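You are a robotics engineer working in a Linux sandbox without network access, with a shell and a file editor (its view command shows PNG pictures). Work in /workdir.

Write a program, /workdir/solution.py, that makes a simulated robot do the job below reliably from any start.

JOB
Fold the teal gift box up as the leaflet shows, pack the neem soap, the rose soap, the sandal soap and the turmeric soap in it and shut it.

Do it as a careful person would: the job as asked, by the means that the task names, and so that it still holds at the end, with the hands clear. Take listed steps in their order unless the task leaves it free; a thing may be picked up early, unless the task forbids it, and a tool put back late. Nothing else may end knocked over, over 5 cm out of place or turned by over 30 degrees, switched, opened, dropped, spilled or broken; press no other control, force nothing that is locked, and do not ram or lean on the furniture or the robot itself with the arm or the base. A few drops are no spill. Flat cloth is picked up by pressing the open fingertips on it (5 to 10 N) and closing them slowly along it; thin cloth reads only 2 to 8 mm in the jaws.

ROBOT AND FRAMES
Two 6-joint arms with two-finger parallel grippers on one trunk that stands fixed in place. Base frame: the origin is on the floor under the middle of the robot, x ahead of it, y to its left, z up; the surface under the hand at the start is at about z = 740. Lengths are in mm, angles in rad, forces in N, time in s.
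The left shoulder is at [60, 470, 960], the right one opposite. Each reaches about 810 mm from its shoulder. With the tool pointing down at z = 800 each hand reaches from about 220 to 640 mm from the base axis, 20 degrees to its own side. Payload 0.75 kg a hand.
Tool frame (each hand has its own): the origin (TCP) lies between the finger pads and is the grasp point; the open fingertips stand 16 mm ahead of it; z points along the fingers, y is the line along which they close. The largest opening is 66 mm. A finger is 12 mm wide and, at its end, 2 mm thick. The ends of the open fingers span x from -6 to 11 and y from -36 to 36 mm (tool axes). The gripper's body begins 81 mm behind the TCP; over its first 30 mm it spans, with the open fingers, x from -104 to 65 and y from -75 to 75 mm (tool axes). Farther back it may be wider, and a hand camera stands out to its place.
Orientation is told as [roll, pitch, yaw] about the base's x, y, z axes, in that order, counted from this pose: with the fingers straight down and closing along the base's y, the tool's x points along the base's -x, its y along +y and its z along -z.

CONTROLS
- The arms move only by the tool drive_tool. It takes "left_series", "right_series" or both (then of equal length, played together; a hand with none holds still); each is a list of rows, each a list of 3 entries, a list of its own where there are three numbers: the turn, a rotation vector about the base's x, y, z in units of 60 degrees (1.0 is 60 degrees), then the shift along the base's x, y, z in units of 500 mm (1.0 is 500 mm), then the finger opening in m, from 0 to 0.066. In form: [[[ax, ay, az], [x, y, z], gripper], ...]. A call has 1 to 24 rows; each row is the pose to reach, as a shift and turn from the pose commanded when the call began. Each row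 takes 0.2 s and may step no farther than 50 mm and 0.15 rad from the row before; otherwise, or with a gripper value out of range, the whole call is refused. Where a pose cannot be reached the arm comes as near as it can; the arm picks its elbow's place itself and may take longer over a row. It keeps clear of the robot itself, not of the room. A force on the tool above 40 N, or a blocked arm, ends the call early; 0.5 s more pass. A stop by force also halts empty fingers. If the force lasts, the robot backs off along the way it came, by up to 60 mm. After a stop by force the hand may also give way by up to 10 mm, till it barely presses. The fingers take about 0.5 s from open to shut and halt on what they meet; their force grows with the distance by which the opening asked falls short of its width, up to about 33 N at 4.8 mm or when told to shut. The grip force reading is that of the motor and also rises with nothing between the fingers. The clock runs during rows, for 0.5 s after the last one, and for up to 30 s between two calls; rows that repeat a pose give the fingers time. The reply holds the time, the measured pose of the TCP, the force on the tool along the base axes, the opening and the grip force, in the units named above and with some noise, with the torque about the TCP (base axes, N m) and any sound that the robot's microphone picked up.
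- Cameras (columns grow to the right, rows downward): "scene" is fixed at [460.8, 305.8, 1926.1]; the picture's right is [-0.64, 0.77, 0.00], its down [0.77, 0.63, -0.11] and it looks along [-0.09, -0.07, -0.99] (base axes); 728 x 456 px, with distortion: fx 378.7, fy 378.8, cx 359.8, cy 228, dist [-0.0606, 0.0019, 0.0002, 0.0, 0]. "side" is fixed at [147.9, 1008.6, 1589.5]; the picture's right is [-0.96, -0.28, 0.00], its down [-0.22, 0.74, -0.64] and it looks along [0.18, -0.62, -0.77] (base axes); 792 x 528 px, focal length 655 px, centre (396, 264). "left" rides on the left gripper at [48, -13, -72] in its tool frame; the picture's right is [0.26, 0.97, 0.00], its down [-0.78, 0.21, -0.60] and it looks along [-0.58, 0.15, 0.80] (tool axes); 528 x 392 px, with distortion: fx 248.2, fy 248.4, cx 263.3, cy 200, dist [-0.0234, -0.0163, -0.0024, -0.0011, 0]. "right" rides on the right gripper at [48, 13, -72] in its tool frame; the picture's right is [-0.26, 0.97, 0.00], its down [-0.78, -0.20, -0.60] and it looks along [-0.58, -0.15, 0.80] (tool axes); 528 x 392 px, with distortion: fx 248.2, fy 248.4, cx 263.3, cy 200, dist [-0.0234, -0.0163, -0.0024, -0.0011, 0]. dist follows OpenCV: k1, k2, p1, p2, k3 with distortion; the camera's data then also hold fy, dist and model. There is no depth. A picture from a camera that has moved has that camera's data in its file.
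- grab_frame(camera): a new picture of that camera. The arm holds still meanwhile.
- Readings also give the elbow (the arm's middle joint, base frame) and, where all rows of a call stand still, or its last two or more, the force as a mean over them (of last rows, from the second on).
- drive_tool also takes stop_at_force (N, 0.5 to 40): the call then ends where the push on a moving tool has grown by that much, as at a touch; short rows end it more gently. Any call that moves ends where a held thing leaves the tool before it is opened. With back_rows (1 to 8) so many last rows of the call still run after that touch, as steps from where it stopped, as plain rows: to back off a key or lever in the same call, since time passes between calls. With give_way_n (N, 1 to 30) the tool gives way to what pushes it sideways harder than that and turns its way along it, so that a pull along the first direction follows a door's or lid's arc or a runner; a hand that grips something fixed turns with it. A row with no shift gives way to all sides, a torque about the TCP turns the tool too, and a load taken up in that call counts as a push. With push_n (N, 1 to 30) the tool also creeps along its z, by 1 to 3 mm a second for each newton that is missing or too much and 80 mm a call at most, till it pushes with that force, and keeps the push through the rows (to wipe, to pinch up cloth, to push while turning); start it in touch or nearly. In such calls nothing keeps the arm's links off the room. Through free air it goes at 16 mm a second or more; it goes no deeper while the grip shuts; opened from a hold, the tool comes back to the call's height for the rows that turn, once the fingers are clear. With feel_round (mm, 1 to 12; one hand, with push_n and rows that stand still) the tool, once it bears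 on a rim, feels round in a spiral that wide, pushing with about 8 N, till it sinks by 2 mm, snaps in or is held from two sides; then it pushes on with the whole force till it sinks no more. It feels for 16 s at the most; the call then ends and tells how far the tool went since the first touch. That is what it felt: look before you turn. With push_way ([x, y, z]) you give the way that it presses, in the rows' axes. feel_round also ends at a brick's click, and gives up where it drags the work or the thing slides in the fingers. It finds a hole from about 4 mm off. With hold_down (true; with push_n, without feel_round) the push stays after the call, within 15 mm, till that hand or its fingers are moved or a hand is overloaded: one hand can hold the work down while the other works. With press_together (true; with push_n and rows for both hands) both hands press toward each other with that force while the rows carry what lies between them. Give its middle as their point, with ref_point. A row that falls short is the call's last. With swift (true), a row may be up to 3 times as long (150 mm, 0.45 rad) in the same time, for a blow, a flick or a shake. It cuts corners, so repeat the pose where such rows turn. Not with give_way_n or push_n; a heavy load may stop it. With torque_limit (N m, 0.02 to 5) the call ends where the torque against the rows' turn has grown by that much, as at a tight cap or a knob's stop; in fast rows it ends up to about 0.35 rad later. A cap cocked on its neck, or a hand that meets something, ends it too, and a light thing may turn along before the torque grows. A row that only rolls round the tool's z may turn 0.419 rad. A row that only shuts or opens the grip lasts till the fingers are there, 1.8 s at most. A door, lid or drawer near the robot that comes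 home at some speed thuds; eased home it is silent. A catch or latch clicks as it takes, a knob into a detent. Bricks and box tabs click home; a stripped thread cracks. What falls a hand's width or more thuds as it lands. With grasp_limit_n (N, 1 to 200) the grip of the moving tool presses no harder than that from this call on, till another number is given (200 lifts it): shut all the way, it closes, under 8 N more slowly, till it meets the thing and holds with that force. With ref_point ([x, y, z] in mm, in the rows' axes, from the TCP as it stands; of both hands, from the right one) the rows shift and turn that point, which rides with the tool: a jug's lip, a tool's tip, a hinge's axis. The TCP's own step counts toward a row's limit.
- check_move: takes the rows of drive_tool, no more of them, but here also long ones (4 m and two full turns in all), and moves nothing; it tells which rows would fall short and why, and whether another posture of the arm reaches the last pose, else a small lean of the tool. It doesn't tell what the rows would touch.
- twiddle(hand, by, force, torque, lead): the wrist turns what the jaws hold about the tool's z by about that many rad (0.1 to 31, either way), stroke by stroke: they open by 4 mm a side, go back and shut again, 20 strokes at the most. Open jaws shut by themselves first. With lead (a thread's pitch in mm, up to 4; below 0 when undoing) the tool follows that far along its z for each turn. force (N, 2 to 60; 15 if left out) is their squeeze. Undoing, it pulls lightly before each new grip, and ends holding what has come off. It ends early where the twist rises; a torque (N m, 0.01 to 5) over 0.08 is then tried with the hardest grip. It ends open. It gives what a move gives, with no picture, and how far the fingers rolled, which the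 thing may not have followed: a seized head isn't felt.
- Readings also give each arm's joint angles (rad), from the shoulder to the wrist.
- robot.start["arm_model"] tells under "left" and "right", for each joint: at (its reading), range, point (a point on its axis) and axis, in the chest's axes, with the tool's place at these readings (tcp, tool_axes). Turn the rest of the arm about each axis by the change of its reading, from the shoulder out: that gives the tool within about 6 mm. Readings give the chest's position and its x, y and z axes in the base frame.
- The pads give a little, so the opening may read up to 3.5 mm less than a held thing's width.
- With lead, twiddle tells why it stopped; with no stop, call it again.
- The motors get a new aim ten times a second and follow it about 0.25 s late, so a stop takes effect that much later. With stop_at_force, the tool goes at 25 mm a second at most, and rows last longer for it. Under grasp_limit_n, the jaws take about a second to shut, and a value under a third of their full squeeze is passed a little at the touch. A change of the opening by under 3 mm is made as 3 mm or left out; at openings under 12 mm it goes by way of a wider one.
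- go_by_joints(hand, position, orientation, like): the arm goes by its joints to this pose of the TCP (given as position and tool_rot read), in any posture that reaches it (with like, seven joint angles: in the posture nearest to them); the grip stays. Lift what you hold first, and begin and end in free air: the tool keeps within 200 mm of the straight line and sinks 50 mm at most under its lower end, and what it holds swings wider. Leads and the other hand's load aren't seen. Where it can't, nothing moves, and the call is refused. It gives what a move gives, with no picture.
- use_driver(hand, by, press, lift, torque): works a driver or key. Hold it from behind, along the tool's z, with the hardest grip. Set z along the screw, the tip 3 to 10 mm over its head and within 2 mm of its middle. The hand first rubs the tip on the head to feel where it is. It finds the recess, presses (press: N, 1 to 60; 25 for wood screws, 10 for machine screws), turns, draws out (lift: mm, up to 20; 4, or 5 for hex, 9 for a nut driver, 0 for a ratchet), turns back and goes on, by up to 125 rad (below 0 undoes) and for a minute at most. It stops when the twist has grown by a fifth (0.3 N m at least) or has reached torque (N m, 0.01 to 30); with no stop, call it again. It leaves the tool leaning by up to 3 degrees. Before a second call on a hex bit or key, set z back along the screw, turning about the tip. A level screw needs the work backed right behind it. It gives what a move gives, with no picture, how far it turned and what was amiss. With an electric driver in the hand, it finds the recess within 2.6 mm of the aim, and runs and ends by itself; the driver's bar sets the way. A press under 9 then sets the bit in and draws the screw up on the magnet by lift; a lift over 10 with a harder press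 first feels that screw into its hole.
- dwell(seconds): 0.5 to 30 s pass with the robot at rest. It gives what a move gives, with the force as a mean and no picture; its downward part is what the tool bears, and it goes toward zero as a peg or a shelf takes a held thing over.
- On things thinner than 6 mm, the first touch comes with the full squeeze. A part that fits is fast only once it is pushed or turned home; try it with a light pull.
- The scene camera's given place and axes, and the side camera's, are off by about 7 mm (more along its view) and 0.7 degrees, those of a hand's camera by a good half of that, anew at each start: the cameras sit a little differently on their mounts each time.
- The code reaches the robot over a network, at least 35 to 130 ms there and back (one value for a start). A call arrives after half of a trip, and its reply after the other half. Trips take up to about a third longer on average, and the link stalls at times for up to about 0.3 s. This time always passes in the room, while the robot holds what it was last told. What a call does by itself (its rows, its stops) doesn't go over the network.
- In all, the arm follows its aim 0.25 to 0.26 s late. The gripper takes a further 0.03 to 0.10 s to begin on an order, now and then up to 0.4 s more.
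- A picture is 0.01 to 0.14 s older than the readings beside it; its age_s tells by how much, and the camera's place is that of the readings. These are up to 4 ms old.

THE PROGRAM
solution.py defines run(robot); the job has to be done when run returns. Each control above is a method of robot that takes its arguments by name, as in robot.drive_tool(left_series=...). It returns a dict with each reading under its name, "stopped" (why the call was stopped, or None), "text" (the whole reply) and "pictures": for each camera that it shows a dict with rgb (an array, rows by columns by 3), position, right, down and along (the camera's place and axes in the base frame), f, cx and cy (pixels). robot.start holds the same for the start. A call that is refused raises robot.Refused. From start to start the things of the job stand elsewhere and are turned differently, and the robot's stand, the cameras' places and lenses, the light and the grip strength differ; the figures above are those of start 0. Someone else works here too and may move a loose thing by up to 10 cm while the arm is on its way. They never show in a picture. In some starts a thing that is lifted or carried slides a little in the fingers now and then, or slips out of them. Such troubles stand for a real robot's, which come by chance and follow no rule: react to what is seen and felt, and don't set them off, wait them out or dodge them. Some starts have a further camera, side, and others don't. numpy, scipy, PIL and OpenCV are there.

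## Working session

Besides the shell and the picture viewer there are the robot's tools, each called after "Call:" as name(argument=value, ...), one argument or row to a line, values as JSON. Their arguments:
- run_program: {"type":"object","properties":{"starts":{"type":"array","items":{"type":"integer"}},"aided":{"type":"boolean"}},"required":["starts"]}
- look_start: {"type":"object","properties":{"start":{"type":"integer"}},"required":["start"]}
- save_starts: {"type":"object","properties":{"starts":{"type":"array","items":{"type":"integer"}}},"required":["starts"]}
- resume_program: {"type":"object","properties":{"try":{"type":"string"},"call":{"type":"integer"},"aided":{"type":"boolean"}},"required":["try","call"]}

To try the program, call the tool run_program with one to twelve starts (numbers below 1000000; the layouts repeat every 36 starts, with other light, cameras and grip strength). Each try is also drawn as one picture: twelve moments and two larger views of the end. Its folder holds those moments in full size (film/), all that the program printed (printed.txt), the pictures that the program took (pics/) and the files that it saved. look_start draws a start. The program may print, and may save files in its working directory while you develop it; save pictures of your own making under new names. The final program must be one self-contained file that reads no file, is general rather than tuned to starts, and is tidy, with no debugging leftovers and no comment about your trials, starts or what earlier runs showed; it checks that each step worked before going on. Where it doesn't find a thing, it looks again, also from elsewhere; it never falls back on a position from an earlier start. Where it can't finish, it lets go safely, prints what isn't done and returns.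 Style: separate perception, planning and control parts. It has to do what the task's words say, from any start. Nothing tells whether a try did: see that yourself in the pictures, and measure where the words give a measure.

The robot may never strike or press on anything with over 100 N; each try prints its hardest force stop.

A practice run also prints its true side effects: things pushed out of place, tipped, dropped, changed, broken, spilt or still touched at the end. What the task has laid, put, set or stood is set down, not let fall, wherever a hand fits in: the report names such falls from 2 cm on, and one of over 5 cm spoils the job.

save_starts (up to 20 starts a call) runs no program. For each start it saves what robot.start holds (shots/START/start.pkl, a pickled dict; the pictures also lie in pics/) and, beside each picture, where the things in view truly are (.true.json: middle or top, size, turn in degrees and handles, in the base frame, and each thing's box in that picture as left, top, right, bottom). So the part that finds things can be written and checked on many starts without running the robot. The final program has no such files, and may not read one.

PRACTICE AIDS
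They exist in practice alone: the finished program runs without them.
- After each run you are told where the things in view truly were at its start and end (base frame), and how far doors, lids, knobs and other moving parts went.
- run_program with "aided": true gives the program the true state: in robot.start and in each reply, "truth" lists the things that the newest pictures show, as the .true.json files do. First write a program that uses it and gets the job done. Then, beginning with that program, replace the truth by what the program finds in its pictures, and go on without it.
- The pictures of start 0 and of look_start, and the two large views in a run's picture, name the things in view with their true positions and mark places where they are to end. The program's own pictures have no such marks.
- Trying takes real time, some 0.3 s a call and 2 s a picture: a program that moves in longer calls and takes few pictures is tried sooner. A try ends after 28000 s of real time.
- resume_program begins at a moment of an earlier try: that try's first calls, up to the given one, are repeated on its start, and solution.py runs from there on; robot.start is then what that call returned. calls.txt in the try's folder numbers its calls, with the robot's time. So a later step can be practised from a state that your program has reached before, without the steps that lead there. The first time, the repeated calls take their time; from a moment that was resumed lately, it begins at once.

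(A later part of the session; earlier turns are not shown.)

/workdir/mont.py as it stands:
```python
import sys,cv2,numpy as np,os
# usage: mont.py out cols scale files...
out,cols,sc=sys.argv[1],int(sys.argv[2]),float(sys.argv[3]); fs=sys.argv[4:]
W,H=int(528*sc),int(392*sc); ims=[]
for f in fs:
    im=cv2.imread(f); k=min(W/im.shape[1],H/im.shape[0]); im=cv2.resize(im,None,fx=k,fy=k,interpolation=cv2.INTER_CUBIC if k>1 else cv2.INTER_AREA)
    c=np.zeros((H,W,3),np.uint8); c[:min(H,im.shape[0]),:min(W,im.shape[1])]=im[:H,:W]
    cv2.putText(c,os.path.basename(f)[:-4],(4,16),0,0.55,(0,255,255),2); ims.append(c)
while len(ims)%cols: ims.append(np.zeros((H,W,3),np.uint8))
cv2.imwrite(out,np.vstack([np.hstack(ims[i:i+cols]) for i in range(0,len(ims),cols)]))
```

```bash
cd /workdir; cat src/c_sight.py src/c_things.py
```

```text
# ======================================================================================
# Perception: the model of the box is fitted to the outline of the teal in pictures
# ======================================================================================

def shade(darkness):
    """Teal is sorted into the shades 2 (as lying card) to 6 (as standing card); 1 is the table, 0 all else."""
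    return 2 + np.round(4 * np.clip(darkness, 0, 1))


# How well what is seen (columns) agrees with the shade that the model expects there (rows).
AGREEMENT = np.zeros((16, 16), np.int8)
AGREEMENT[2:7, 1], AGREEMENT[2:7, 2:7] = -7, 7 - np.abs(np.arange(5) - np.arange(5)[:, None])


class Picture:
    """A picture sorted by colour, its lens, and the place that is given for its camera."""

    def __init__(self, camera, data, mount=None):
        self.camera, self.mount = camera, mount
        self.p = vec(*data['position'])
        self.R = Rotation.from_matrix(np.array([data['right'], data['down'], data['along']]).T).as_matrix()
        self.focal, self.middle = vec(data['f'], data.get('fy', data['f'])), vec(data['cx'], data['cy'])
        self.distortion = data.get('dist', np.zeros(5))
        if mount:
            tool = self.R @ mount[1].T
            self.joints = inverse(camera, self.p - tool @ mount[0], tool)
        self.rgb = data['rgb'].astype(np.float32)
        self.teal = self.rgb @ np.float32([-1, 0.5, 0.5])
        self.light, smooth = self.rgb.mean(2), cv2.GaussianBlur(self.rgb, (0, 0), 0.6)
        self.is_teal = self.teal / (3 * self.light + 30) > 0.09
        self.yellow = smooth @ np.float32([0.7, 0.3, -1])
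        warmth = self.yellow / (smooth.sum(2) + 30)
        beige = (self.light > 100) & (warmth > 0.03)
        warmth, light = warmth - np.median(np.r_[warmth[beige], 0.08]), self.light / np.median(np.r_[self.light[beige], 160])
        self.is_table = ((warmth > -0.034) & (light > 0.62)) | ((warmth > -0.012) & (light > 0.42))
        self.is_white = ((warmth < -0.034) & (light > 0.8) | (warmth < -0.018) & (light > 1.2)) & (warmth > -0.13)
        tint = -np.diff(smooth) / (smooth.sum(2, keepdims=True) + 30)   # red over green, green over blue
        self.tint = tint - np.median(np.r_[tint[beige], [[0.04, 0.05]]], 0)
        self.is_plain = self.is_table & (np.linalg.norm(self.tint, axis=2) < 0.06)
        lit = np.percentile(np.r_[self.light[self.is_teal], 1], 85)
        self.kind = np.uint8(np.where(self.is_teal, shade((0.8 - self.light / lit) / 0.35), self.is_table))


class View:
    """A picture with its camera where it truly is. The errors are those of the camera's place
    (mm and mrad along its axes) and, for a hand's camera, the flaws of its arm."""

    def __init__(self, picture, errors):
        self.picture, p, R = picture, picture.p, picture.R
        if picture.mount:
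            tcp, tool = Flaws(picture.camera, errors[6:]).forward(picture.joints)
            p, R = tcp + tool @ picture.mount[0], tool @ picture.mount[1]
        self.p, self.R = p + R @ errors[:3], R @ cv2.Rodrigues(errors[3:6] / 1000)[0]

    def pixels(self, points):
        local = (points - self.p) @ self.R
        x, y = np.moveaxis(local[..., :2] / np.maximum(local[..., 2:], 5), -1, 0)
        k1, k2, p1, p2, k3 = self.picture.distortion
        r2 = np.minimum(x * x + y * y, 2.6)   # beyond the picture's corners the lens model is void
        gain, xy = 1 + r2 * (k1 + r2 * (k2 + r2 * k3)), np.clip(x * y, -1.3, 1.3)
        bent = np.stack([x * gain + 2 * p1 * xy + p2 * (r2 + 2 * np.minimum(x * x, r2)),
                         y * gain + 2 * p2 * xy + p1 * (r2 + 2 * np.minimum(y * y, r2))], -1)
        return np.clip(bent * self.picture.focal + self.picture.middle, -3000, 3000)

    def read(self, layer, pixels):
        """A layer of the picture at a grid of pixels; zero outside."""
        return cv2.remap(layer.astype(np.float32), pixels.astype(np.float32), None, cv2.INTER_LINEAR)

    def paint(self, polygons, values):
        """A picture of convex polygons (or the hulls of solids), the higher over the lower."""
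        canvas = np.zeros(self.picture.light.shape, np.uint8)
        ends = np.cumsum([len(polygon) for polygon in polygons])[:-1]
        corners = np.split(np.int32(self.pixels(np.concatenate(polygons)) * 8), ends)
        for i in np.argsort([polygon[:, 2].sum() / len(polygon) for polygon in polygons]):
            cv2.fillConvexPoly(canvas, cv2.convexHull(corners[i]), int(values[i]), shift=3)
        return canvas

    def sum_over(self, layer, solid):
        mask = self.paint([solid], [1])
        return cv2.mean(layer, mask)[0] * cv2.countNonZero(mask)


def climb(score, start, steps, halvings):
    """Goes uphill along the given steps, which are halved where none of them gains."""
    best, here = score(start), start
    for scale in 0.5 ** np.arange(halvings + 1):
        for _ in range(12):
            before = best
            for step in np.r_[steps, -steps] * scale:
                value = score(here + step)
                if value > best:
                    best, here = value, here + step
            if best == before:
                break
    return here, best


# All unknowns stand in one vector: the pose of the box, its angles, and the errors of the cameras.
POSE, ANGLES = slice(0, 3), slice(3, 17)
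ERRORS = {'scene': slice(17, 23), 'left': slice(23, 40), 'right': slice(40, 57)}
UNKNOWNS = np.eye(57)
ANGLE = {name: 3 + i for i, name in enumerate(CREASES)}


def blank_map():
    """Which panel lies at each millimetre of the flat blank (-1: none), counted from (-200, -200)."""
    labels = np.full((500, 400), -1, np.int32)
    for i, panel in enumerate(PANELS.values()):
        cv2.fillPoly(labels, [np.int32(np.round(panel.outline[:, 1::-1] + 200))], i)
    return labels


def panel_at(points):
    cells = np.clip(np.nan_to_num(points[..., :2]) + 200.5, 0, np.array(BLANK_MAP.shape) - 1).astype(int)
    return BLANK_MAP[cells[..., 0], cells[..., 1]]


def rim_points():
    """Points along the edges of all panels: their panel, place and outward direction in the flat blank."""
    rows = []
    for i, panel in enumerate(PANELS.values()):
        for a, b in zip(panel.outline, np.roll(panel.outline, -1, 0)):
            count, outward = int((np.linalg.norm(b - a) - 4) / 5), np.cross(unit(b - a), UP)
            outward *= -1 if panel_at((a + b) / 2 + 2 * outward) == i else 1
            rows += [(i, a + (b - a) * (k + 1) / (count + 1), outward) for k in range(count)]
    return [np.array(column) for column in zip(*rows)]


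BLANK_MAP = blank_map()
RIM_PANEL, RIM_POINT, RIM_OUTWARD = rim_points()
RIM_IS_CUT = panel_at(RIM_POINT + 1.6 * RIM_OUTWARD) < 0
Match = namedtuple('Match', 'rim face target normal contradicted')


class Shape:
    """The panels of the box in the base frame."""

    def __init__(self, x):
        frames, yaw = panel_frames(dict(zip(CREASES, x[ANGLES]))).values(), turn(UP, x[2])
        self.R = yaw @ np.array([R for R, _ in frames])
        self.t = place(x[POSE], np.array([t for _, t in frames]))
        self.polygons = [panel.outline @ R.T + t for panel, R, t in zip(PANELS.values(), self.R, self.t)]

    def likeness(self, view):
        """The pixels of teal that the panels cover in their own shade, less those of the table."""
        upward = np.sign(((view.p - self.t) * self.R[:, :, 2]).sum(1)) * self.R[:, 2, 2]
        expected = view.paint(self.polygons, 16 * shade((0.6 - upward) / 0.55))
        return cv2.sumElems(cv2.LUT(expected + view.picture.kind, AGREEMENT.ravel()))[0] / 7

    def rim(self, which, face):
        """Rim points on the upper (1) or lower (-1) face of the card."""
        panels = RIM_PANEL[which]
        return np.einsum('nij,nj->ni', self.R[panels], RIM_POINT[which] + np.outer(face * CARD / 2, UP)) + self.t[panels]

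    def first_hit(self, eye, points):
        """At what share of the way from the eye to each point the line of sight meets a panel."""
        origin, rays = np.einsum('pji,pj->pi', self.R, eye - self.t)[:, None], (points - eye) @ self.R
        share = (CARD / 2 - origin[..., 2]) / np.where(np.abs(rays[..., 2]) < 1e-6, 1e-6, rays[..., 2])
        hit = panel_at(origin + share[..., None] * rays) == np.arange(len(PANELS))[:, None]
        return np.where(hit & (share > 0), share, np.inf).min(0)

    def match(self, view, reach):
        """Finds, within so many pixels of the rim points in sight, where the teal ends."""
        R, picture, every = self.R[RIM_PANEL], view.picture, np.arange(len(RIM_PANEL))
        outward, up = np.einsum('nij,nj->ni', R, RIM_OUTWARD), R[:, :, 2]
        face = np.sign(((view.p - self.t[RIM_PANEL]) * up).sum(1) - CARD / 2)
        points = self.rim(every, face)
        rays = points - view.p
        distance = np.linalg.norm(rays, axis=1)
        aside = np.cross(rays, np.cross(up, outward))
        aside *= (np.sign((aside * outward).sum(1)) / (np.linalg.norm(aside, axis=1) + 1e-9))[:, None]
        grain = distance / picture.focal[0]   # mm to a pixel
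        bare = np.isinf(self.first_hit(view.p, points + aside * 3 * grain[:, None]))
        cut_shows = RIM_IS_CUT & (-(aside * up).sum(1) * face * CARD > 0.9 * grain)
        rim = np.flatnonzero((bare | cut_shows) & (self.first_hit(view.p, points) > 1 - 2 / distance)
                             & ((aside * outward).sum(1) * 30 > 3 * grain) & (rays @ view.R[:, 2] > 30))
        if not len(rim):
            return Match(rim, face[rim], np.zeros((0, 2)), np.zeros((0, 2)), 0)
        pixels = view.pixels(points[rim])
        tangent = view.pixels(points[rim] + np.cross(up, outward)[rim]) - pixels
        normal = tangent[:, ::-1] * (1, -1) / (np.linalg.norm(tangent, axis=1, keepdims=True) + 1e-9)
        normal *= np.sign((normal * (view.pixels(points[rim] + aside[rim]) - pixels)).sum(1, keepdims=True))
        steps = np.arange(-reach - 3, reach + 3.1, 0.5)
        across = pixels[:, None] + steps[:, None] * normal[:, None]
        teal, is_teal, is_table = (view.read(layer, across) for layer in (picture.teal, picture.is_teal, picture.is_table))
        drop = teal[:, 4:-8] - teal[:, 8:-4]
        valid = (is_teal[:, 2:-10] > 0.9) & np.where(bare[rim, None], is_table[:, 12:] > 0.9,
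                                                     (drop > 0.4 * teal[:, 2:-10]) & (is_teal[:, 12:] > 0.9))
        best = np.argmax(drop * valid * (1 - 0.3 * np.abs(steps[6:-6]) / reach), 1).clip(1, drop.shape[1] - 2)
        rows = np.arange(len(rim))
        before, peak, after = (drop[rows, best + k] for k in (-1, 0, 1))
        found = valid[rows, best] & (peak >= np.maximum(before, after)) & (peak > 6)
        offset = steps[6 + best] + 0.25 * (after - before) / np.maximum(2 * peak - before - after, 1e-3)
        middle = len(steps) // 2
        contradicted = (is_table[:, middle - 6] > 0.9) | (is_teal[:, middle + 6] > 0.9)
        return Match(rim[found], face[rim][found], (pixels + offset[:, None] * normal)[found], normal[found],
                     int((contradicted & bare[rim]).sum()))


def views_of(pictures, x):
    return [View(picture, x[ERRORS[picture.camera]]) for picture in pictures]


def likeness(views, x):
    return sum(map(Shape(x).likeness, views))


Fit = namedtuple('Fit', 'x doubt agreeing contradicted')


def fit_edges(pictures, x, expected, spread, reaches):
    """Moves the unknowns, each within its spread of what is expected, till the model lies on the edges."""
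    free = np.flatnonzero(spread)

    def misses(x):
        shape = Shape(x)
        return np.concatenate([((view.pixels(shape.rim(m.rim, m.face)) - m.target) * m.normal).sum(1)
                               for view, m in zip(views_of(pictures, x), matches)])

    for reach in reaches:
        shape = Shape(x)
        matches = [shape.match(view, reach) for view in views_of(pictures, x)]
        miss = misses(x)
        slopes = np.array([misses(x + 0.05 * UNKNOWNS[i]) - miss for i in free]).T / 0.05
        step = np.zeros(len(free))
        for scale in (reach, reach / 2, reach / 4, reach / 4):
            weighted = slopes.T / (1 + ((miss + slopes @ step) / scale) ** 2) ** 2
            information = weighted @ slopes + np.diag(spread[free] ** -2.0)
            step = np.linalg.solve(information, (expected - x)[free] / spread[free] ** 2 - weighted @ miss)
        x = x + step @ UNKNOWNS[free]
    doubt = np.sqrt(np.diag(np.linalg.inv(information))) @ UNKNOWNS[free]
    return Fit(x, doubt, int((np.abs(misses(x)) < 1).sum()), sum(m.contradicted for m in matches))


# A grid over the table, for maps of it.
CELL = 4.0
GRID = np.stack(np.meshgrid(np.arange(100, 860, CELL), np.arange(-620, 620, CELL), [TABLE], indexing='ij'), -1)[:, :, 0]


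def cells(points):
    """The cells of the grid that lie nearest to points."""
    return np.clip(np.round((points[..., :2] - GRID[0, 0, :2]) / CELL), 0, np.array(GRID.shape[:2]) - 1).astype(int)


def from_above(view, layer, height=0.0):
    """A layer of the picture, laid over the grid."""
    points = GRID + UP * height
    return view.read(layer, view.pixels(points)) * ((points - view.p) @ view.R[:, 2] > 30)


def patches(mask, least_area):
    """The grid points of each patch of a map, the largest first."""
    _, labels, stats, _ = cv2.connectedComponentsWithStats(np.uint8(mask))
    areas = stats[1:, cv2.CC_STAT_AREA] * CELL ** 2
    return [GRID[labels == i + 1] for i in np.argsort(-areas) if areas[i] >= least_area]


POSE_STEPS = UNKNOWNS[POSE] * vec(24, 24, 6)[:, None]


def search_table(views, x):
    """The unknowns with the box at the few places on the table where it fits best."""
    score, middle, tries = partial(likeness, views), footprint(dict(zip(CREASES, x[ANGLES]))).mean(0), [x]
    for view in views:
        for patch in patches(from_above(view, view.picture.is_teal) > 0.5, 4000)[:2]:
            tries += [np.r_[(patch.mean(0) - turn(UP, yaw) @ middle)[:2], yaw, x[3:]] for yaw in range(-130, 220, 15)]
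    found = []
    for start in sorted(tries, key=score, reverse=True):
        if len(found) < 4 and all(np.abs((start - other)[POSE] * (1, 1, 2)).max() > 60 for other in found):
            found.append(climb(score, start, POSE_STEPS, 3)[0])
    return found


# ---- The tray, the soaps and the room

def find_tray(views):
    """The pose of the tray, which is less red than the table and has a bright rim; and how well it shows."""
    rim = along_outline(rectangle(*TRAY[:2] - 5), 14)
    outward = np.sign(rim) * (np.abs(rim) > TRAY / 2 - 3) * (1, 1, 0)
    rim, outward = (points[np.abs(outward).sum(1) == 1] for points in (rim, outward))

    def score(poses):
        total = 0
        for view in views:
            def at(layer, out, height):
                return view.read(layer, view.pixels(place(poses, rim + outward * out + UP * height)))

            picture = view.picture
            plain = at(picture.is_plain, 10, 0) * at(picture.is_plain, -10, TRAY_FLOOR)
            step = at(picture.tint[..., 0], 10, 0) - at(picture.tint[..., 0], -10, TRAY_FLOOR)
            total += (np.clip(step / 0.015, -1, 1) * plain).mean(1)
        return total / len(views)

    poses = block(np.arange(290, 740, 14), np.arange(-500, 60, 14), np.arange(0, 180, 10))
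    for spacing in (4, 1.5, 0):
        scores = np.concatenate([score(part) for part in np.array_split(poses, len(poses) // 5000 + 1)])
        poses = poses[np.argmax(scores)] + block(*[np.arange(-3, 4)] * 3) * spacing * vec(1, 1, 0.6)
    return poses[0], scores.max()


# In the order of packing: each soap's hue, as a direction in the plane of tints, and the breadth of that.
SOAP_HUES = {'neem soap': (140, 25), 'rose soap': (-35, 30), 'sandal soap': (35, 20), 'turmeric soap': (76, 18)}
LABEL, SOAP_SEEN = 43.0, 0.33
WORK_PLACE = vec(480, -80, 0), vec(590, 960)   # pose and size of the area where soaps are looked for


def soap_colour(picture, name):
    hue, breadth = SOAP_HUES[name]
    red, yellow = np.moveaxis(picture.tint, -1, 0)
    near = np.abs(np.degrees(np.arctan2(yellow, red)) - hue) < breadth
    return np.clip((np.hypot(red, yellow) - 0.04) / 0.05, 0, 1) * near * (picture.light > 25)


def find_soap(views, name, floor):
    """The pose of a soap that lies so high over the table, and how clearly (0 to 1) each view shows it."""
    colours = [soap_colour(view.picture, name) for view in views]
    evidence, ones = [colour - 0.35 for colour in colours], [np.ones_like(colour) for colour in colours]
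    solid, surround = (np.r_[rectangle(*SOAP[:2] + rim, floor), rectangle(*SOAP[:2] + rim, floor + SOAP[2])] for rim in (0, 30))
    label = rectangle(LABEL, SOAP[1], floor + SOAP[2])

    def between(pose, outer, inner, layers):
        return vec(*(view.sum_over(layer, place(pose, outer)) - view.sum_over(layer, place(pose, inner))
                     for view, layer in zip(views, layers)))

    def score(pose):
        return between(pose, solid, label, evidence).sum()

    def clearness(pose):
        ends, around = (between(pose, *part, colours) / (between(pose, *part, ones) + 5)
                        for part in ((solid, label), (surround, solid)))
        return ends - around

    def best_of(starts):
        return max((climb(score, start, np.diag([8.0, 8, 8]), 4) for start in starts), key=lambda result: result[1])[0]

    def soap_near(middle):
        tries = [np.r_[middle + turn(UP, yaw)[:2, 0] * along, yaw] for yaw in range(0, 180, 15) for along in (-25, 0, 25)]
        pose = best_of(sorted(tries, key=score)[-4:])
        lengthwise = turn(UP, pose[2]) @ X * (SOAP[0] + LABEL) / 2   # one coloured end may have been taken for the other
        return best_of([pose, pose + lengthwise, pose - lengthwise])

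    above = sum(from_above(view, colour, floor + SOAP[2]) for view, colour in zip(views, colours))
    above = cv2.GaussianBlur(above, (0, 0), 30 / CELL) * (outside(GRID, *WORK_PLACE) < 0)
    poses = []
    while len(poses) < 4 and not any(np.sort(clearness(pose))[-2:].mean() > 0.5 for pose in poses):
        middle = GRID[np.unravel_index(np.argmax(above), above.shape)]
        poses.append(soap_near(middle[:2]))
        above *= np.linalg.norm(GRID - middle, axis=2) > 80
    pose = max(poses, key=lambda pose: clearness(pose).sum())
    return pose, clearness(pose)


class Room:
    """The near and the right edge of the table, and the leaflet's stand, as seen from above."""

    def __init__(self, view):
        picture, xs, ys = view.picture, GRID[:, 0, 0], GRID[0, :, 1]
        seen = from_above(view, np.ones_like(picture.light)) > 0.99
        yellow = from_above(view, np.where(picture.is_teal, 30, picture.yellow.clip(0, 60)))

        def edge(places, strip, axis, before):
            profile = (yellow * seen * strip).sum(axis) / ((seen * strip).sum(axis) + 1e-3)
            enough = (seen * strip).sum(axis) > 8
            rise = (profile[3:] - profile[:-3]) * enough[:-3] * (places[3:] < before)
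            return places[np.argmax(rise) + 2] if rise.max() > 0.2 * np.median(profile[enough]) else places[enough][0]

        self.near = edge(xs, (ys > -250) & (ys < 500), 1, 330)
        self.right = edge(ys, ((xs > 260) & (xs < 620))[:, None], 0, -150)
        paper = (from_above(view, picture.is_white) > 0.5) & (xs > 340)[:, None] & (ys > 200)
        paper = cv2.morphologyEx(np.uint8(paper), cv2.MORPH_OPEN, np.ones((3, 3)))
        free = np.ones(seen.shape, np.uint8)
        for patch in patches(paper, 3000)[:1]:
            cv2.fillConvexPoly(free, cv2.convexHull(np.int32(cells(patch)[:, ::-1])), 0)
        self.from_stand = cv2.distanceTransform(free, cv2.DIST_L2, 5).clip(0, 100) * CELL

    def off_stand(self, points):
        return self.from_stand[tuple(np.moveaxis(cells(points), -1, 0))]

    def on_table(self, points):
        return np.minimum(points[..., 0] - self.near, points[..., 1] - self.right)
```

```bash
cd /workdir; sed -n 126,160p runs/089_start10/log.txt | cut -c1-300; echo; grep -n "== locking" -A75 runs/089_start7/log.txt | cut -c1-260
```

```text
  !! 473 ['l']  ["left hand out of reach, approached as far as the arm can: row 5 (row 5: the arm would meet the rob [ 6 -9 -7]
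  !! 474 ['l']  ["left hand out of reach, approached as far as the arm can: row 4 (row 4: the arm would meet the rob [ 5 -8 -5]
  !! 475 ['l']  ["left hand out of reach, approached as far as the arm can: row 4 (row 4: the arm would meet the rob [ 5 -5  0]
Traceback (most recent call last):
  File "solution.py", line 2051, in steps
    for name, step in job.steps[first:last]: log('==', name); job.do(step)
                                                              ~~~~~~^^^^^^
  File "solution.py", line 1585, in do
    if self.attempt(step):
       ~~~~~~~~~~~~^^^^^^
  File "solution.py", line 1420, in attempt
    move(*arguments)
    ~~~~^^^^^^^^^^^^
  File "solution.py", line 1720, in fold_front
    self.look(ROLLED, *SPRUNG, self.as_before(*LOCKED))
    ~~~~~~~~~^^^^^^^^^^^^^^^^^^^^^^^^^^^^^^^^^^^^^^^^^^
  File "solution.py", line 2016, in wrapper
    def wrapper(s, *a, **k): r = plain(s, *a, **k); then(s, r, *a); return r
                                 ~~~~~^^^^^^^^^^^^
  File "solution.py", line 1468, in look
    self.park(*free)
    ~~~~~~~~~^^^^^^^
  File "solution.py", line 1414, in park
    self.arms[side].get_to(watching_way(*PARKING[side], target), 170)
    ~~~~~~~~~~~~~~~~~~~~~~^^^^^^^^^^^^^^^^^^^^^^^^^^^^^^^^^^^^^^^^^^^
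  File "solution.py", line 1334, in get_to
    self.travel(way, height)
    ~~~~~~~~~~~^^^^^^^^^^^^^
  File "solution.py", line 1329, in travel
    self.link.play({self: [(q, self.state.gap, np.zeros(3)) for q in rise[1:]] + [(q, way.gap, np.zeros(3)) for q in swing]})
    ~~~~~~~~~~~~~~^^^^^^^^^^^^^^^^^^^^^^^^^^^^^^^^^^^^^^^^^^^^^^^^^^^^^^^^^^^^^^^^^^^^^^^^^^^^^^^^^^^^^^^^^^^^^^^^^^^^^^^^^^^
  File "solution.py", line 1193, in play
    self.readings = self.robot.drive_tool(**options, **{
                    ~~~~~~~~~~~~~~~~~~~~~^^^^^^^^^^^^^^^

76:== locking the front wall
77-  carry [340. -60.  95.]
78-   pinch 1.8 33.4
79-323 t652 look [340 -59  94] e [-1.2  1.5 -0.1] 355/8  0.8s
80-  prise right [-115.   15.] 1
81-   touch right 2.1 err [0.2, -1.4, 0.5]
82-   slack -0.7
83-   widths 55.0/53 g4.6 F29
84-337 t679 look [340 -60  95] e [-1.4  0.9 -0.2] 350/13  wt=19(20) 1.0s
85-  bend right [-115.   15.] 1
86-   touch right 2.1 err [2.1, 2.4, 0.5]
87-   widths 52.2/53 g0.3 F25
88-350 t705 look [340 -63  95] e [-1.1  1.  -0.2] 311/5  wt=31(36) 1.0s
89-  bend right [-115.   15.] 1
90-   touch right 2.1 err [1.2, -0.0, 0.5]
91-   widths 25.9/27 g0.0 F21
92-365 t736 look [340 -57  95] e [-1.3  1.1  0.2] 353/5  wt=55(60) 1.0s
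93-  roll_front
94-   touch left -1.0 err [0.4, -0.4, 0.5]
95-  raise_wall
96-   pinch 2.0 20.1
97-383 t770 look [342 -58  95] e [-0.3  1.   0.3] 205/6  fw=22(21) 0.9s
98-      390 L1740 r err [-3. -2. -5.] w 66.0/66 g 0.0 F [ 5. -9. -8.] | [-1. -0. -0.] fw=89 wt=58 lfe=90 lbe=86 rs=84 rfe=93 rbe=86
99-      396 L1741 r err [ 1. -0.  2.] w 27.3/29 g 2.3 F [-3.  2. -2.] | [-1. -0. -0.] wt=94 iw=64 rs=90 rfe=90
100-      399 L1742 r err [3. 2. 3.] w 33.9/33 g 0.6 F [-5.  5.  5.] | [-0. -0. -0.] iw=58
101-      402 L1744 r err [-2. -4.  3.] w 9.8/0 g 33.6 F [ 10. -11.  -0.] | [ 2. -2.  1.] fw=90 wt=69 iw=111 bw=2
102-410 t811 look [342 -54  96] e [-1.5  1.4  0. ] 343/4  fw=48(51) wt=64(58) iw=52(59) 3.4s
103-  carry [360. -80. 135.]
104-   pinch 1.8 32.9
105-423 t840 look [362 -78 134] e [-2.1  0.5  0.1] 350/3  wt=64(58) iw=53(58) 1.0s
106-  roll_front
107-   touch left -1.2 err [0.6, -2.2, 0.5]
108-      436 L1740 r err [-6. -1. -2.] w 66.0/66 g 0.7 F [ 3. 19.  4.] | [-3. -1. -0.] fw=87 wt=54 iw=54 bw=0 rs=85
109-      440 L1741 r err [-1. -0.  0.] w 29.5/29 g 0.6 F [1. 3. 7.] | [-3. -1. -0.] fw=88 wt=79 iw=79 rs=88
110-      443 L1742 r err [-1.  2. -1.] w 32.3/33 g 0.0 F [ 1.  8. 13.] | [-3. -1. -0.] ls=88
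111-      446 L1744 r err [-3. -0. -0.] w 11.0/0 g 32.7 F [-1. -1. 11.] | [-3. -1. -0.] fw=90 wt=69 iw=111
112-  !! 448 ['r']  ['heard: click, click'] [16  5  1]
113-  !! 449 ['l']  ['left hand out of reach, approached as far as the arm can: row 6 (row 6: joint 6 at its end (1 is a [-1  2  0]
114-   blocked in roll_front out of reach
115-  free_hands
116-  !! 451 ['l']  ['left hand out of reach, approached as far as the arm can: row 1 (row 1: joint 6 at its end (1 is a [  6 -12 -10]
117-  free_hands
118-  !! 453 ['l']  ['left hand out of reach, approached as far as the arm can: row 1 (row 1: joint 6 at its end (1 is a [  5 -13  -9]
119-  free_hands
120-  roll_front
121-   touch left -1.1 err [0.8, -1.6, 0.5]
122-      465 L1740 r err [-2. -2. -1.] w 65.9/66 g 0.7 F [ 3. 17.  3.] | [ 0. -2.  0.] wt=81 iw=98
123-      469 L1741 r err [ 1. -1. -2.] w 28.4/29 g 0.2 F [1. 0. 5.] | [ 0. -2.  0.]
124-      472 L1742 r err [ 1.  1. -1.] w 31.2/33 g 0.0 F [-0.  7. 14.] | [ 0. -2.  0.]
125-      475 L1744 r err [-2. -1. -0.] w 10.9/0 g 33.1 F [-1.  4. 10.] | [ 0. -2.  0.] wt=82
126-  !! 478 ['l']  ['left hand out of reach, approached as far as the arm can: row 6 (row 6: joint 6 at its end (1 is a [-1  3 -5]
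127-   blocked in roll_front out of reach
128-  free_hands
129-  !! 480 ['l']  ['left hand out of reach, approached as far as the arm can: row 1 (row 1: joint 6 at its end (1 is a [  5 -12 -10]
130-  free_hands
131-  !! 481 ['l']  ['left hand out of reach, approached as far as the arm can: row 1 (row 1: joint 6 at its end (1 is a [  5 -12  -9]
132-  free_hands
133-  roll_front
134-  !! 482 ['l']  ['left hand out of reach, approached as far as the arm can: row 1 (row 1: joint 6 at its end (1 is a [  6 -13  -9]
135-   blocked in roll_front out of reach
136-  free_hands
137-  !! 483 ['l']  ['left hand out of reach, approached as far as the arm can: row 1 (row 1: joint 6 at its end (1 is a [  5 -11 -11]
138-  free_hands
139-UNFINISHED an arm is blocked
```

```bash
cd /workdir; for s in 33 0 16 22 30 19; do echo "--- $s"; sed -n '/== locking/,/== folding the wings/p' runs/089_start$s/log.txt | sed -n '/roll_front/,$p' | cut -c1-200; done
```

```text
--- 33
  roll_front
   touch left -1.7 err [-0.0, -2.1, 0.5]
  raise_wall
   pinch 1.9 22.3
366 t745 look [342 -51  95] e [-1.   1.8  0.2] 179/2  fw=23(22) 0.9s
      373 L1740 r err [-3. -0. -5.] w 65.9/66 g 0.1 F [  6. -10.  -9.] | [-2. -1. -0.] fw=89 wt=58 lfe=93 lbe=87 rs=85 rfe=93 rbe=86
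      380 L1741 r err [2. 0. 1.] w 29.1/29 g 2.7 F [-6.  5. -6.] | [-1. -1.  0.] wt=97 iw=58 lfe=90 rs=90 rfe=90
      383 L1742 r err [ 4. -3.  7.] w 33.1/33 g 1.6 F [-8.  8.  6.] | [-1. -1.  0.] iw=56
      386 L1744 r err [ 1.  1. -1.] w 23.7/0 g 19.1 F [ 18. -14.  -4.] | [-1.  0. -0.] wt=84 iw=78
394 t786 look [340 -49  95] e [-2.3  1.2 -0.2] 271/34  fw=52(51) wt=49(61) iw=49(41) 3.4s
  carry [ 330. -110.   95.]
   pinch 1.9 22.5
407 t817 look [ 329 -107   94] e [-1.7  1.4  0.1] 285/14  wt=50(61) iw=49(41) 1.0s
  roll_front
   touch left -1.4 err [0.3, -2.7, 0.5]
      420 L1740 r err [-3. -1. -4.] w 65.9/66 g 0.0 F [-3.  0.  6.] | [-3. -3. -0.] fw=91 wt=58 iw=41 lfe=96 rs=85 rfe=96
      426 L1741 r err [ 1. -2.  3.] w 29.3/29 g 1.5 F [-0. -2.  3.] | [-3. -3.  0.] wt=90 iw=64 lfe=90 rs=89 rfe=90
      429 L1742 r err [ 1. -1.  2.] w 32.8/33 g 1.0 F [ 4. -3.  5.] | [-3. -3.  0.] fw=88 ls=89
      432 L1744 r err [-0. -0.  0.] w 18.1/0 g 17.8 F [ 4. -6. -4.] | [-3. -3.  0.] fw=91 wt=69 iw=103 lfe=91 rfe=91
  !! 433 ['r']  ['heard: click, click'] [-1 -2 -8]
440 t869 look [ 330 -106   94] e [-2.2  1.5  0. ] 285/5  fw=85(90) wt=66(81) iw=97(98) rs=90(89) 2.7s
  lock_front
   pinch 9.0 7.4
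      448 L1768 r err [-0. -0. -1.] w 8.3/0 g 22.1 F [ 0.  0. 15.] | [-3. -3. -0.] wt=82 iw=98 lfe=90 rfe=90
      451 L1769 r err [-0.  0. -1.] w 8.8/0 g 9.6 F [ 2. -2. 14.] | [-3. -3. -0.]
461 t902 look [ 329 -109   94] e [-2.9  1.6 -0.3] 291/5  fw=83(89) wt=70(92) iw=89(87) 2.2s
== folding the wings and the flap
--- 0
  roll_front
   touch left -2.6 err [2.3, -1.3, 0.5]
  raise_wall
   pinch 2.1 20.7
360 t746 look [338 -57  95] e [-2.1  2.3  0.1] 206/1  fw=11(11) 1.1s
  raise_wall
   pinch 2.1 20.9
372 t771 look [338 -56  94] e [-1.2  1.9  0. ] 203/1  fw=19(18) 1.1s
      379 L1740 r err [-3. -2. -4.] w 65.9/66 g 0.0 F [ 4. -7. -6.] | [-2. -1. -0.] fw=89 wt=61 lfe=90 lbe=86 rs=85 rfe=94 rbe=85
      383 L1741 r err [ 2. -4.  5.] w 29.6/29 g 1.1 F [ 6. -4.  8.] | [-2. -2. -0.] fw=90 wt=98 iw=52 rs=91 rfe=91
      386 L1742 r err [ 1. -0. -1.] w 33.2/33 g 1.6 F [-2.  3.  8.] | [-2. -1. -0.] iw=58
      389 L1744 r err [-3. -2.  2.] w 10.5/0 g 32.8 F [ 8. -9.  3.] | [-1. -3.  1.] wt=69 iw=111
397 t810 look [339 -57  95] e [-2.   1.9 -0.1] 407/0  fw=83(89) wt=69(71) iw=88(102) ls=92(90) 3.1s
  lock_front
   pinch 8.4 19.6
      404 L1768 r err [-0. -0. -0.] w 8.4/0 g 20.1 F [ 6. -5. 17.] | [-2. -3.  0.] wt=73 iw=108 ls=90 rfe=90
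      407 L1769 r err [-0. -0. -0.] w 8.4/0 g 19.0 F [-4.  4. 16.] | [-2. -3.  0.] wt=75 iw=105
  !! 408 ['r']  ['heard: click, click'] [-1 -2 -8]
418 t844 look [338 -61  94] e [-2.5  1.5 -0. ] 412/2  fw=83(89) wt=66(91) iw=88(89) 2.3s
== folding the wings and the flap
--- 16
  roll_front
   touch left -0.2 err [-0.3, -1.8, 0.5]
  raise_wall
   pinch 1.9 23.0
401 t820 look [338 -56  96] e [-0.8  0.5  0.1] 212/6  fw=21(22) 1.1s
      408 L1740 r err [-3. -1. -3.] w 65.9/66 g 0.3 F [ 3. -9. -8.] | [-1. -1. -0.] fw=90 wt=59 lfe=94 lbe=87 rs=84 rfe=97 rbe=85
      412 L1741 r err [ 1. -1.  2.] w 31.4/29 g 5.0 F [1. 0. 6.] | [-1. -1. -0.] fw=89 wt=98 iw=57 lfe=90 rs=90 rfe=90
      415 L1742 r err [-0.  0. -1.] w 31.8/33 g 0.7 F [-1.  3.  8.] | [-1. -1. -0.] iw=60
      418 L1744 r err [-4. -1.  1.] w 11.5/0 g 23.2 F [ 4. -5.  1.] | [-1. -1. -0.] fw=90 wt=70 iw=110
  !! 419 ['r']  ['heard: click, click'] [ 0 -1 -7]
426 t858 look [337 -56  96] e [-1.   0.5  0.4] 385/3  fw=85(90) wt=59(81) iw=109(98) ls=89(90) rs=91(90) rfe=83(90) 2.9s
  lock_front
   pinch 8.5 23.0
      433 L1768 r err [-0. -0. -0.] w 8.5/0 g 22.9 F [-0.  1. 17.] | [ 0. -1. -0.] wt=82 iw=98 ls=90
      436 L1769 r err [-1.  1. -4.] w 8.9/0 g 7.7 F [ 1. -1. 14.] | [-1. -1. -0.]
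447 t891 look [336 -56  96] e [-1.6  0.5 -0.1] 403/5  fw=84(89) wt=68(92) iw=92(87) rfe=83(90) 2.5s
== folding the wings and the flap
--- 22
  roll_front
   touch left -0.4 err [0.8, -0.1, 0.5]
  raise_wall
   pinch 2.0 25.6
372 t748 look [342 -55  96] e [-0.   1.4  0.3] 170/1  fw=19(21) rfe=79(85) 1.1s
      379 L1740 r err [-5. -1. -5.] w 66.0/66 g 0.1 F [  5. -11.  -9.] | [-1. -1. -0.] fw=87 wt=60 lfe=92 lbe=86 rs=83 rfe=93 rbe=85
      383 L1741 r err [ 6. -1.  5.] w 44.4/29 g 18.2 F [ 8. -3.  5.] | [-1. -1. -0.] wt=79 iw=61 lfe=89 rs=92 rfe=90
      388 L1742 r err [-0. -2.  6.] w 32.5/33 g 3.3 F [-10.   6.   9.] | [-4.  0.  0.] fw=90 wt=93 rs=90
      391 L1744 r err [-3. -2.  1.] w 14.6/0 g 23.8 F [ 1. -6.  3.] | [-4. -2.  1.] wt=70 iw=110
  !! 392 ['r']  ['heard: click, click'] [-1 -2 -8]
399 t788 look [342 -59  97] e [0.  0.  0.2] 308/3  fw=86(90) wt=66(82) iw=100(97) lfe=84(90) rs=92(89) rfe=80(90) 2.6s
  lock_front
   pinch 8.4 24.9
      407 L1768 r err [-0.  0. -0.] w 8.4/0 g 25.2 F [  8. -11.   4.] | [-3.  0. -0.] wt=83 iw=98 ls=89
      410 L1769 r err [-0.  0. -0.] w 8.9/0 g 8.6 F [ 10. -11.   3.] | [-3.  0. -0.]
421 t821 look [340 -63  97] e [-0.7  0.7  0. ] 319/4  fw=85(89) wt=78(92) iw=81(88) lfe=84(90) rfe=80(90) 2.5s
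== folding the wings and the flap
--- 30
  roll_front
   touch left -1.2 err [0.0, -1.0, 0.5]
  raise_wall
   pinch 2.1 19.0
366 t766 look [342 -45  95] e [0.7 0.4 0.5] 193/2  fw=21(20) lbe=78(86) 0.7s
      373 L1740 r err [-3. -0. -4.] w 65.9/66 g 0.0 F [  6. -10.  -9.] | [-1. -0. -1.] fw=90 wt=57 lfe=94 lbe=86 rs=84 rfe=95 rbe=85
      377 L1741 r err [ 8. -1. 10.] w 47.5/29 g 28.9 F [11. -4. 13.] | [-1. -0.  0.] fw=85 wt=84 iw=44 ls=92 lfe=90 rs=92 rfe=90
      382 L1742 r err [1. 0. 1.] w 32.3/33 g 7.9 F [-13.  11.   1.] | [-1.  1.  0.] fw=89 wt=96 iw=58
      385 L1744 r err [-3. -1.  1.] w 10.7/0 g 30.8 F [-1. -1.  1.] | [-0. -0.  0.] fw=90 wt=70 iw=110
  !! 386 ['r']  ['heard: click, click'] [-1 -2 -7]
393 t808 look [341 -45  95] e [-1.2  0.3  0.2] 372/2  fw=87(90) wt=57(80) iw=105(98) ls=92 lfe=84(90) rs=91(90) rfe=83(90) 3.1s
  lock_front
   pinch 8.8 8.4
      401 L1768 r err [-0.  0. -1.] w 8.4/0 g 30.3 F [ 1.  1. 17.] | [ 2. -1. -0.] wt=81 iw=99 rs=90
      404 L1769 r err [-0.  0. -1.] w 8.8/0 g 9.7 F [ 2. -1. 16.] | [ 2. -1. -0.]
415 t848 look [338 -46  95] e [-0.6  0.2  0.1] 404/2  fw=85(89) wt=83(91) iw=79(88) lfe=84(90) rfe=83(90) 2.4s
== folding the wings and the flap
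--- 19
  roll_front
   touch left -2.3 err [0.8, -1.4, 0.5]
  raise_wall
   pinch 2.0 20.3
390 t804 look [342 -37  96] e [-0.8  2.5  0.2] 206/3  fw=11(9) lbe=77(86) 0.9s
  raise_wall
   pinch 2.0 20.0
402 t828 look [343 -36  97] e [0.2 3.3 0.5] 194/4  fw=19(19) lbe=77(86) 1.2s
      409 L1740 r err [-4. -0. -6.] w 66.0/66 g 0.1 F [  5. -12. -10.] | [-2. -1.  0.] fw=89 wt=59 lfe=91 lbe=86 rs=77 rfe=102 rbe=80
      415 L1741 r err [ 1. -1.  5.] w 28.2/29 g 2.6 F [-17.  13.   1.] | [-1. -1.  0.] wt=80 iw=76 lfe=90 rs=88 rfe=90
      418 L1742 r err [ 3. -2.  5.] w 31.5/33 g 0.7 F [-14.  11.   6.] | [-1. -1.  0.] wt=85 iw=71 lfe=91 rfe=91
      421 L1744 r err [-2. -3.  1.] w 9.5/0 g 32.8 F [ 14. -17.  -3.] | [ 2. -2.  1.] fw=90 wt=69 iw=111
429 t870 look [344 -33  98] e [-0.8  2.  -0.2] 332/1  fw=86(89) wt=54(71) iw=105(103) rs=88(89) rfe=83(90) 3.1s
  lock_front
   pinch 8.5 18.1
      437 L1768 r err [-0.  0. -1.] w 8.5/0 g 18.7 F [ 9. -9. 13.] | [-3. -0.  0.] wt=76 iw=104 ls=89 lfe=90
      440 L1769 r err [-1.  0. -1.] w 8.5/0 g 18.4 F [ 1. -2. 12.] | [-3. -0.  0.]
  !! 445 ['r']  ['heard: click, click'] [ 5  6 20]
451 t910 look [343 -36  98] e [-0.5  1.7  0.2] 379/1  fw=84(89) wt=69(88) iw=88(91) 2.7s
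== folding the wings and the flap
```

```bash
cd /workdir; sed -n 446,453p runs/089_start7/calls.txt | cut -c1-700; sed -n 470,478p runs/089_start10/calls.txt | cut -c1-900; cat dev/pl.py dev/pic.py dev/recs.py; tail -12 runs/089_start10/log.txt | cut -c1-300
```

```text
446 872.9 s grab_frame
447 875.1 s drive_tool
448 879.5 s drive_tool
449 881.2 s drive_tool
450 883.0 s drive_tool
451 883.8 s drive_tool
452 885.4 s drive_tool
453 886.2 s drive_tool
470 961.5 s grab_frame
471 963.9 s drive_tool
472 968.5 s drive_tool
473 971.4 s drive_tool
474 973.1 s drive_tool
475 974.9 s drive_tool
exec(open('/workdir/dev/p0.py').read())
exec(''.join(open('/workdir/src/'+f).read() for f in('d_plan.py','e_control.py','f_job.py')))
def kept(run,n):
    k,room=pickle.load(open(f'/workdir/runs/{run}/kept.pkl','rb')); arms,pose,angles,errors,mounts,tray,home,*_=pickle.loads(k[n])
    P=Planner(Room.__new__(Room)); P.room.__dict__.update(room); b=Box(); b.pose,b.angles=pose,angles
    return P,b,tray,home
import sys,glob,os,subprocess
# usage: pic.py RUN cols scale call call ... -> /tmp/m.png
run=sys.argv[1]
grabs=[int(l.split()[0]) for l in open(f'/workdir/runs/{run}/calls.txt') if 'grab_frame' in l]
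fs=sorted([f for f in glob.glob(f'/workdir/runs/{run}/pics/*.png') if '/000_' not in f],key=lambda f:int(os.path.basename(f).split('_')[0]))
m=dict(zip(grabs[::-1],fs[::-1])) if len(fs)<len(grabs) and not os.environ.get('FRONT') else dict(zip(grabs,fs))
sel=[m[min(m,key=lambda k:abs(k-int(c)))] for c in sys.argv[4:]]; print(sel)
subprocess.run(['python3','/workdir/mont.py','/tmp/m.png',sys.argv[2],sys.argv[3],*sel])
exec(open('/workdir/dev/p0.py').read())
from PIL import Image
import functools,os
@functools.lru_cache(None)
def files(run):
    grabs=[int(l.split()[0]) for l in open(f'/workdir/runs/{run}/calls.txt') if 'grab_frame' in l]
    fs=sorted([f for f in glob.glob(f'/workdir/runs/{run}/pics/*.png') if '/000_' not in f],key=lambda f:int(os.path.basename(f).split('_')[0]))
    return dict(zip(grabs[::-1],fs[::-1])) if len(fs)<len(grabs) and not os.environ.get('FRONT') else dict(zip(grabs,fs))
def load_pic(run,n,cam,mounts):
    f=files(run)[n]; assert cam in f,(f,cam,n); d=json.load(open(f[:-4]+'.json')); d['rgb']=np.array(Image.open(f).convert('RGB'))
    p=Picture(cam,d,mounts.get(cam)); p.n=n; p.file=f; return p
def records(run): return pickle.load(open(f'/workdir/runs/{run}/records.pkl','rb'))
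                    ~~~~~~~~~~~~~~~~~~~~~^^^^^^^^^^^^^^^
        arm.side + '_series': rows + rows[-1:] * (length - len(rows)) for arm, (rows, _) in calls.items()})
        ^^^^^^^^^^^^^^^^^^^^^^^^^^^^^^^^^^^^^^^^^^^^^^^^^^^^^^^^^^^^^^^^^^^^^^^^^^^^^^^^^^^^^^^^^^^^^^^^^^^
  File "solution.py", line 1938, in call
    r = getattr(s.robot, name)(**kw); s.n += 1
           ~~~~~~~~~~~~^^
Refused: row 4 steps farther than a row can; nothing moved
```

```bash
cd /workdir; sed -n '/== shutting/,$p' runs/089_start19/log.txt | cut -c1-220; for s in 33 0 16 22 30; do echo "--- $s"; sed -n '/== shutting/,/== putting/p' runs/089_start$s/log.txt | cut -c1-200 | head -12; done
```

```text
== shutting the lid
  carry [350.  10. 100.]
   pinch 2.0 32.8
646 t1319 look [350   7  98] e [-0.9  2.1  0.1] 346/0  fw=84(89) wt=61(88) iw=101(91) lfe=83(90) 1.2s
  close_lid
  raise_lid
   pinch 2.0 20.7
663 t1359 look [351   7  98] e [-0.8  2.4  0.1] 189/7  fw=83(89) wt=61(89) iw=101(90) bw=27(10) l=3(24) f=53 lfe=83(90) rw=97 1.1s
      670 L1861 l err [ 0. -3.  0.] w 64.5/65 g 0.5 F [13.  3.  0.] | [-2. -0.  0.] wt=89 iw=90 l=103 f=51 lw=32
      673 L1862 r err [ 1. -1.  3.] w 42.0/42 g 0.1 F [ 6. -6.  5.] | [-3. -0.  0.] rw=144
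  tuck_flap
      676 L1877 l err [ 1. -4.  3.] w 49.2/50 g 0.2 F [13.  9. 10.] | [-6. -1. -1.] bw=29 l=113 f=55 rbe=133 rw=135
      679 L1878 l err [ 4. -4.  0.] w 49.2/50 g 0.2 F [16. 11.  8.] | [-22.  -3.   1.] bw=22 l=115 f=73 rw=130
      683 L1879 r err [-1. -3.  9.] w 44.8/45 g 0.0 F [-18.  19.   9.] | [-23.  -3.   1.] l=119 f=93 rw=137
      688 L1882 l err [-0. -2. -1.] w 49.0/50 g 0.0 F [ -9. -10.  -8.] | [-27.  -1.  -0.] bw=19 l=71 f=55 lw=36 rbe=81 rw=90
693 t1412 look [356 -23  97] e [-0.5  1.2 -0.2] 195/89  wt=61(89) iw=101(90) bw=42 l=39(71) f=78(55) lfe=83(90) lw=39(36) rw=97 4.0s
  carry [330.  70.  75.]
  !! 695 ['l'] stopped in row 8 (left hand): the force on the tool passed its limit a [] [  4 -19   3]
   blocked in carry stopped in row 8 (left hand): the force on the too
  free_hands
702 t1438 look [357 -64 110] e [-0.6  1.5 -0.2] 192/89  wt=61(89) iw=101(90) l=39(71) f=78(55) lfe=83(90) 1.2s
  carry [330.  70.  75.]
   hover 704 MOVED [-32. -17.   9.]
   blocked in carry the box has been moved
  free_hands
709 t1453 look [324 -79 119] e [-0.7  1.9 -0.3] 212/112 UNSOUND wt=61(89) iw=101(90) f=78(58) lfe=83(90) 4.4s
  free_hands
721 t1472 look [325 -80 119] e [ 0.3  1.  -0.6] 253/98  wt=63(89) iw=101(90) f=79(58) lfe=83(90) lw=28 rw=95(89) 1.9s
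  carry [330.  70.  75.]
   hover 724 MOVED [-0. -1.  1.]
   blocked in carry the box has been moved
  free_hands
730 t1494 look [324 -80 119] e [ 0.1  1.6 -0.2] 201/83  wt=63(89) iw=101(90) f=71(58) lfe=83(90) rw=95(89) 1.2s
  carry [330.  70.  75.]
   hover 733 MOVED [-0. -2.  0.]
   blocked in carry the box has been moved
  free_hands
739 t1514 look [324 -80 119] e [-0.1  1.5 -0.7] 199/80  wt=63(89) iw=101(90) f=71(58) lfe=83(90) 1.1s
  carry [330.  70.  75.]
   pinch 2.0 33.2
753 t1546 look [333  57  75] e [0.4 1.4 0.5] 255/81  wt=62(89) bw=42(20) l=42(70) f=82(58) lw=27(46) 1.4s
UNFINISHED the box cannot be brought within reach
--- 33
== shutting the lid
  carry [350.  30.  90.]
   pinch 2.1 21.9
677 t1355 look [347  28  90] e [-1.5  2.7 -0.2] 311/1  fw=82(89) wt=68(92) rfe=83(90) 1.2s
  close_lid
  raise_lid
   pinch 2.9 21.9
695 t1395 look [347  28  89] e [-1.9  2.   0. ] 176/2  fw=83(89) wt=67(92) bw=29(28) l=2 f=46 ls=102(89) lfe=83(90) rfe=83(90) 1.2s
      702 L1861 l err [-1. -2.  2.] w 63.2/65 g 0.3 F [16.  6.  1.] | [-8. -2.  1.] wt=93 iw=86 l=57 f=50 lbe=90 lw=87
      705 L1862 r err [ 0. -1.  4.] w 42.7/42 g 0.7 F [ 6. -6.  7.] | [-9. -1.  1.] l=62 f=59 rw=90
  tuck_flap
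      708 L1877 l err [-3. -0.  2.] w 49.3/50 g 0.0 F [ 8. 10.  6.] | [-3. -1.  1.] bw=89 rbe=90
--- 0
== shutting the lid
  carry [350.  20.  85.]
   pinch 1.9 32.6
633 t1306 look [348  18  84] e [-0.8  2.7  0.1] 386/2  fw=82(89) wt=73(91) rfe=83(90) 0.9s
  close_lid
  raise_lid
   pinch 2.1 19.8
650 t1345 look [347  19  84] e [-1.7  3.6  0.1] 237/2  fw=81(89) wt=73(91) bw=28(29) l=3 f=53 lfe=83(90) rfe=83(90) 1.1s
      657 L1861 l err [ 0. -1.  1.] w 64.7/65 g 0.1 F [14.  8.  1.] | [-4. -1.  1.] wt=91 iw=88 l=58 f=52 lbe=90 lw=87
      660 L1862 r err [0. 0. 4.] w 42.2/42 g 0.1 F [ 5. -3.  8.] | [-5. -1.  1.] f=58 rw=90
  tuck_flap
      663 L1877 l err [-0.  0.  1.] w 49.1/50 g 0.0 F [ 7. 12.  6.] | [ 1. -1.  1.] bw=90 l=60 rbe=90
--- 16
== shutting the lid
  close_lid
  raise_lid
   pinch 2.2 22.4
660 t1319 look [342 -20  70] e [-1.3  1.2 -0.1] 177/8  fw=84(89) wt=82(92) bw=28(28) l=2 f=49 rfe=83(90) 0.9s
      667 L1861 l err [-0. -3.  3.] w 63.6/65 g 0.7 F [11. 12.  2.] | [-4. -1.  1.] wt=93 iw=86 l=57 f=51 lbe=90 lw=87
      670 L1862 r err [ 0. -0.  4.] w 42.9/42 g 0.8 F [ 2. -2.  7.] | [-8. -1.  0.] l=60 f=66 rw=92
  tuck_flap
      673 L1877 l err [-1. -0.  1.] w 49.6/50 g 0.0 F [ 5. 16.  6.] | [-2. -1.  0.] bw=90 rbe=90
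      676 L1878 l err [-1. -1.  3.] w 49.6/50 g 0.0 F [ 8. 16.  6.] | [-2. -1.  0.]
      680 L1879 r err [ 2. -0.  3.] w 44.8/45 g 0.2 F [-16.   6.   5.] | [-3. -1. -1.] bw=87 l=93 f=86
      685 L1882 l err [-1.  1. -4.] w 49.6/50 g 0.0 F [ -4. -18.  -7.] | [-3. -1. -1.]
--- 22
== shutting the lid
  close_lid
  raise_lid
   pinch 2.0 25.4
633 t1257 look [341 -26  73] e [-1.9  1.3  0. ] 219/7  fw=84(89) wt=70(92) iw=79(87) bw=26(28) l=4 f=44 lfe=83(90) rfe=81(90) 0.7s
      640 L1861 l err [-0. -4.  3.] w 64.7/65 g 0.8 F [13. 11.  2.] | [-2. -3.  1.] wt=92 iw=87 l=58 f=51 lbe=90 lw=87
      643 L1862 r err [1. 1. 5.] w 42.6/42 g 0.5 F [ 3. -2.  8.] | [-5. -1. -0.] l=60 f=61 rw=88
  tuck_flap
      646 L1877 l err [-0. -1.  3.] w 50.5/50 g 0.1 F [ 5. 15.  7.] | [ 1. -1. -0.] bw=90 rbe=90
      649 L1878 l err [ 2. -3.  2.] w 50.5/50 g 0.0 F [10. 16.  6.] | [ 1. -1. -0.]
      653 L1879 r err [ 2. -0.  4.] w 43.3/45 g 0.0 F [-18.   9.   3.] | [-3. -4. -1.] bw=87 l=93 f=86
      658 L1882 l err [-1.  1. -5.] w 50.5/50 g 0.1 F [ -5. -18.  -9.] | [-3. -4. -1.]
--- 30
== shutting the lid
  carry [350.  30.  90.]
   pinch 1.9 31.2
625 t1299 look [348  27  89] e [-0.   0.7  0.4] 357/0  wt=83(91) iw=79(88) lbe=81(86) rfe=83(90) 1.0s
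  close_lid
  raise_lid
   pinch 2.1 19.6
643 t1340 look [348  27  89] e [-0.4  1.3  0.3] 216/2  fw=84(89) wt=83(92) iw=79(88) bw=26(29) l=5 f=52 lfe=84(90) lbe=81(87) rfe=83(90) 0.9s
      650 L1861 l err [-0. -2.  2.] w 64.9/65 g 0.3 F [15.  7.  2.] | [-3. -0.  0.] wt=92 iw=87 l=58 f=52 ls=89 lbe=90 lw=87
      653 L1862 r err [-1. -2.  4.] w 42.4/42 g 0.6 F [ 8. -6.  8.] | [-3. -0.  1.] l=60 f=55 rw=88
  tuck_flap
      656 L1877 l err [-0. -0.  0.] w 50.0/50 g 0.0 F [ 8. 10.  6.] | [ 3. -0.  1.] bw=90 rbe=90
```

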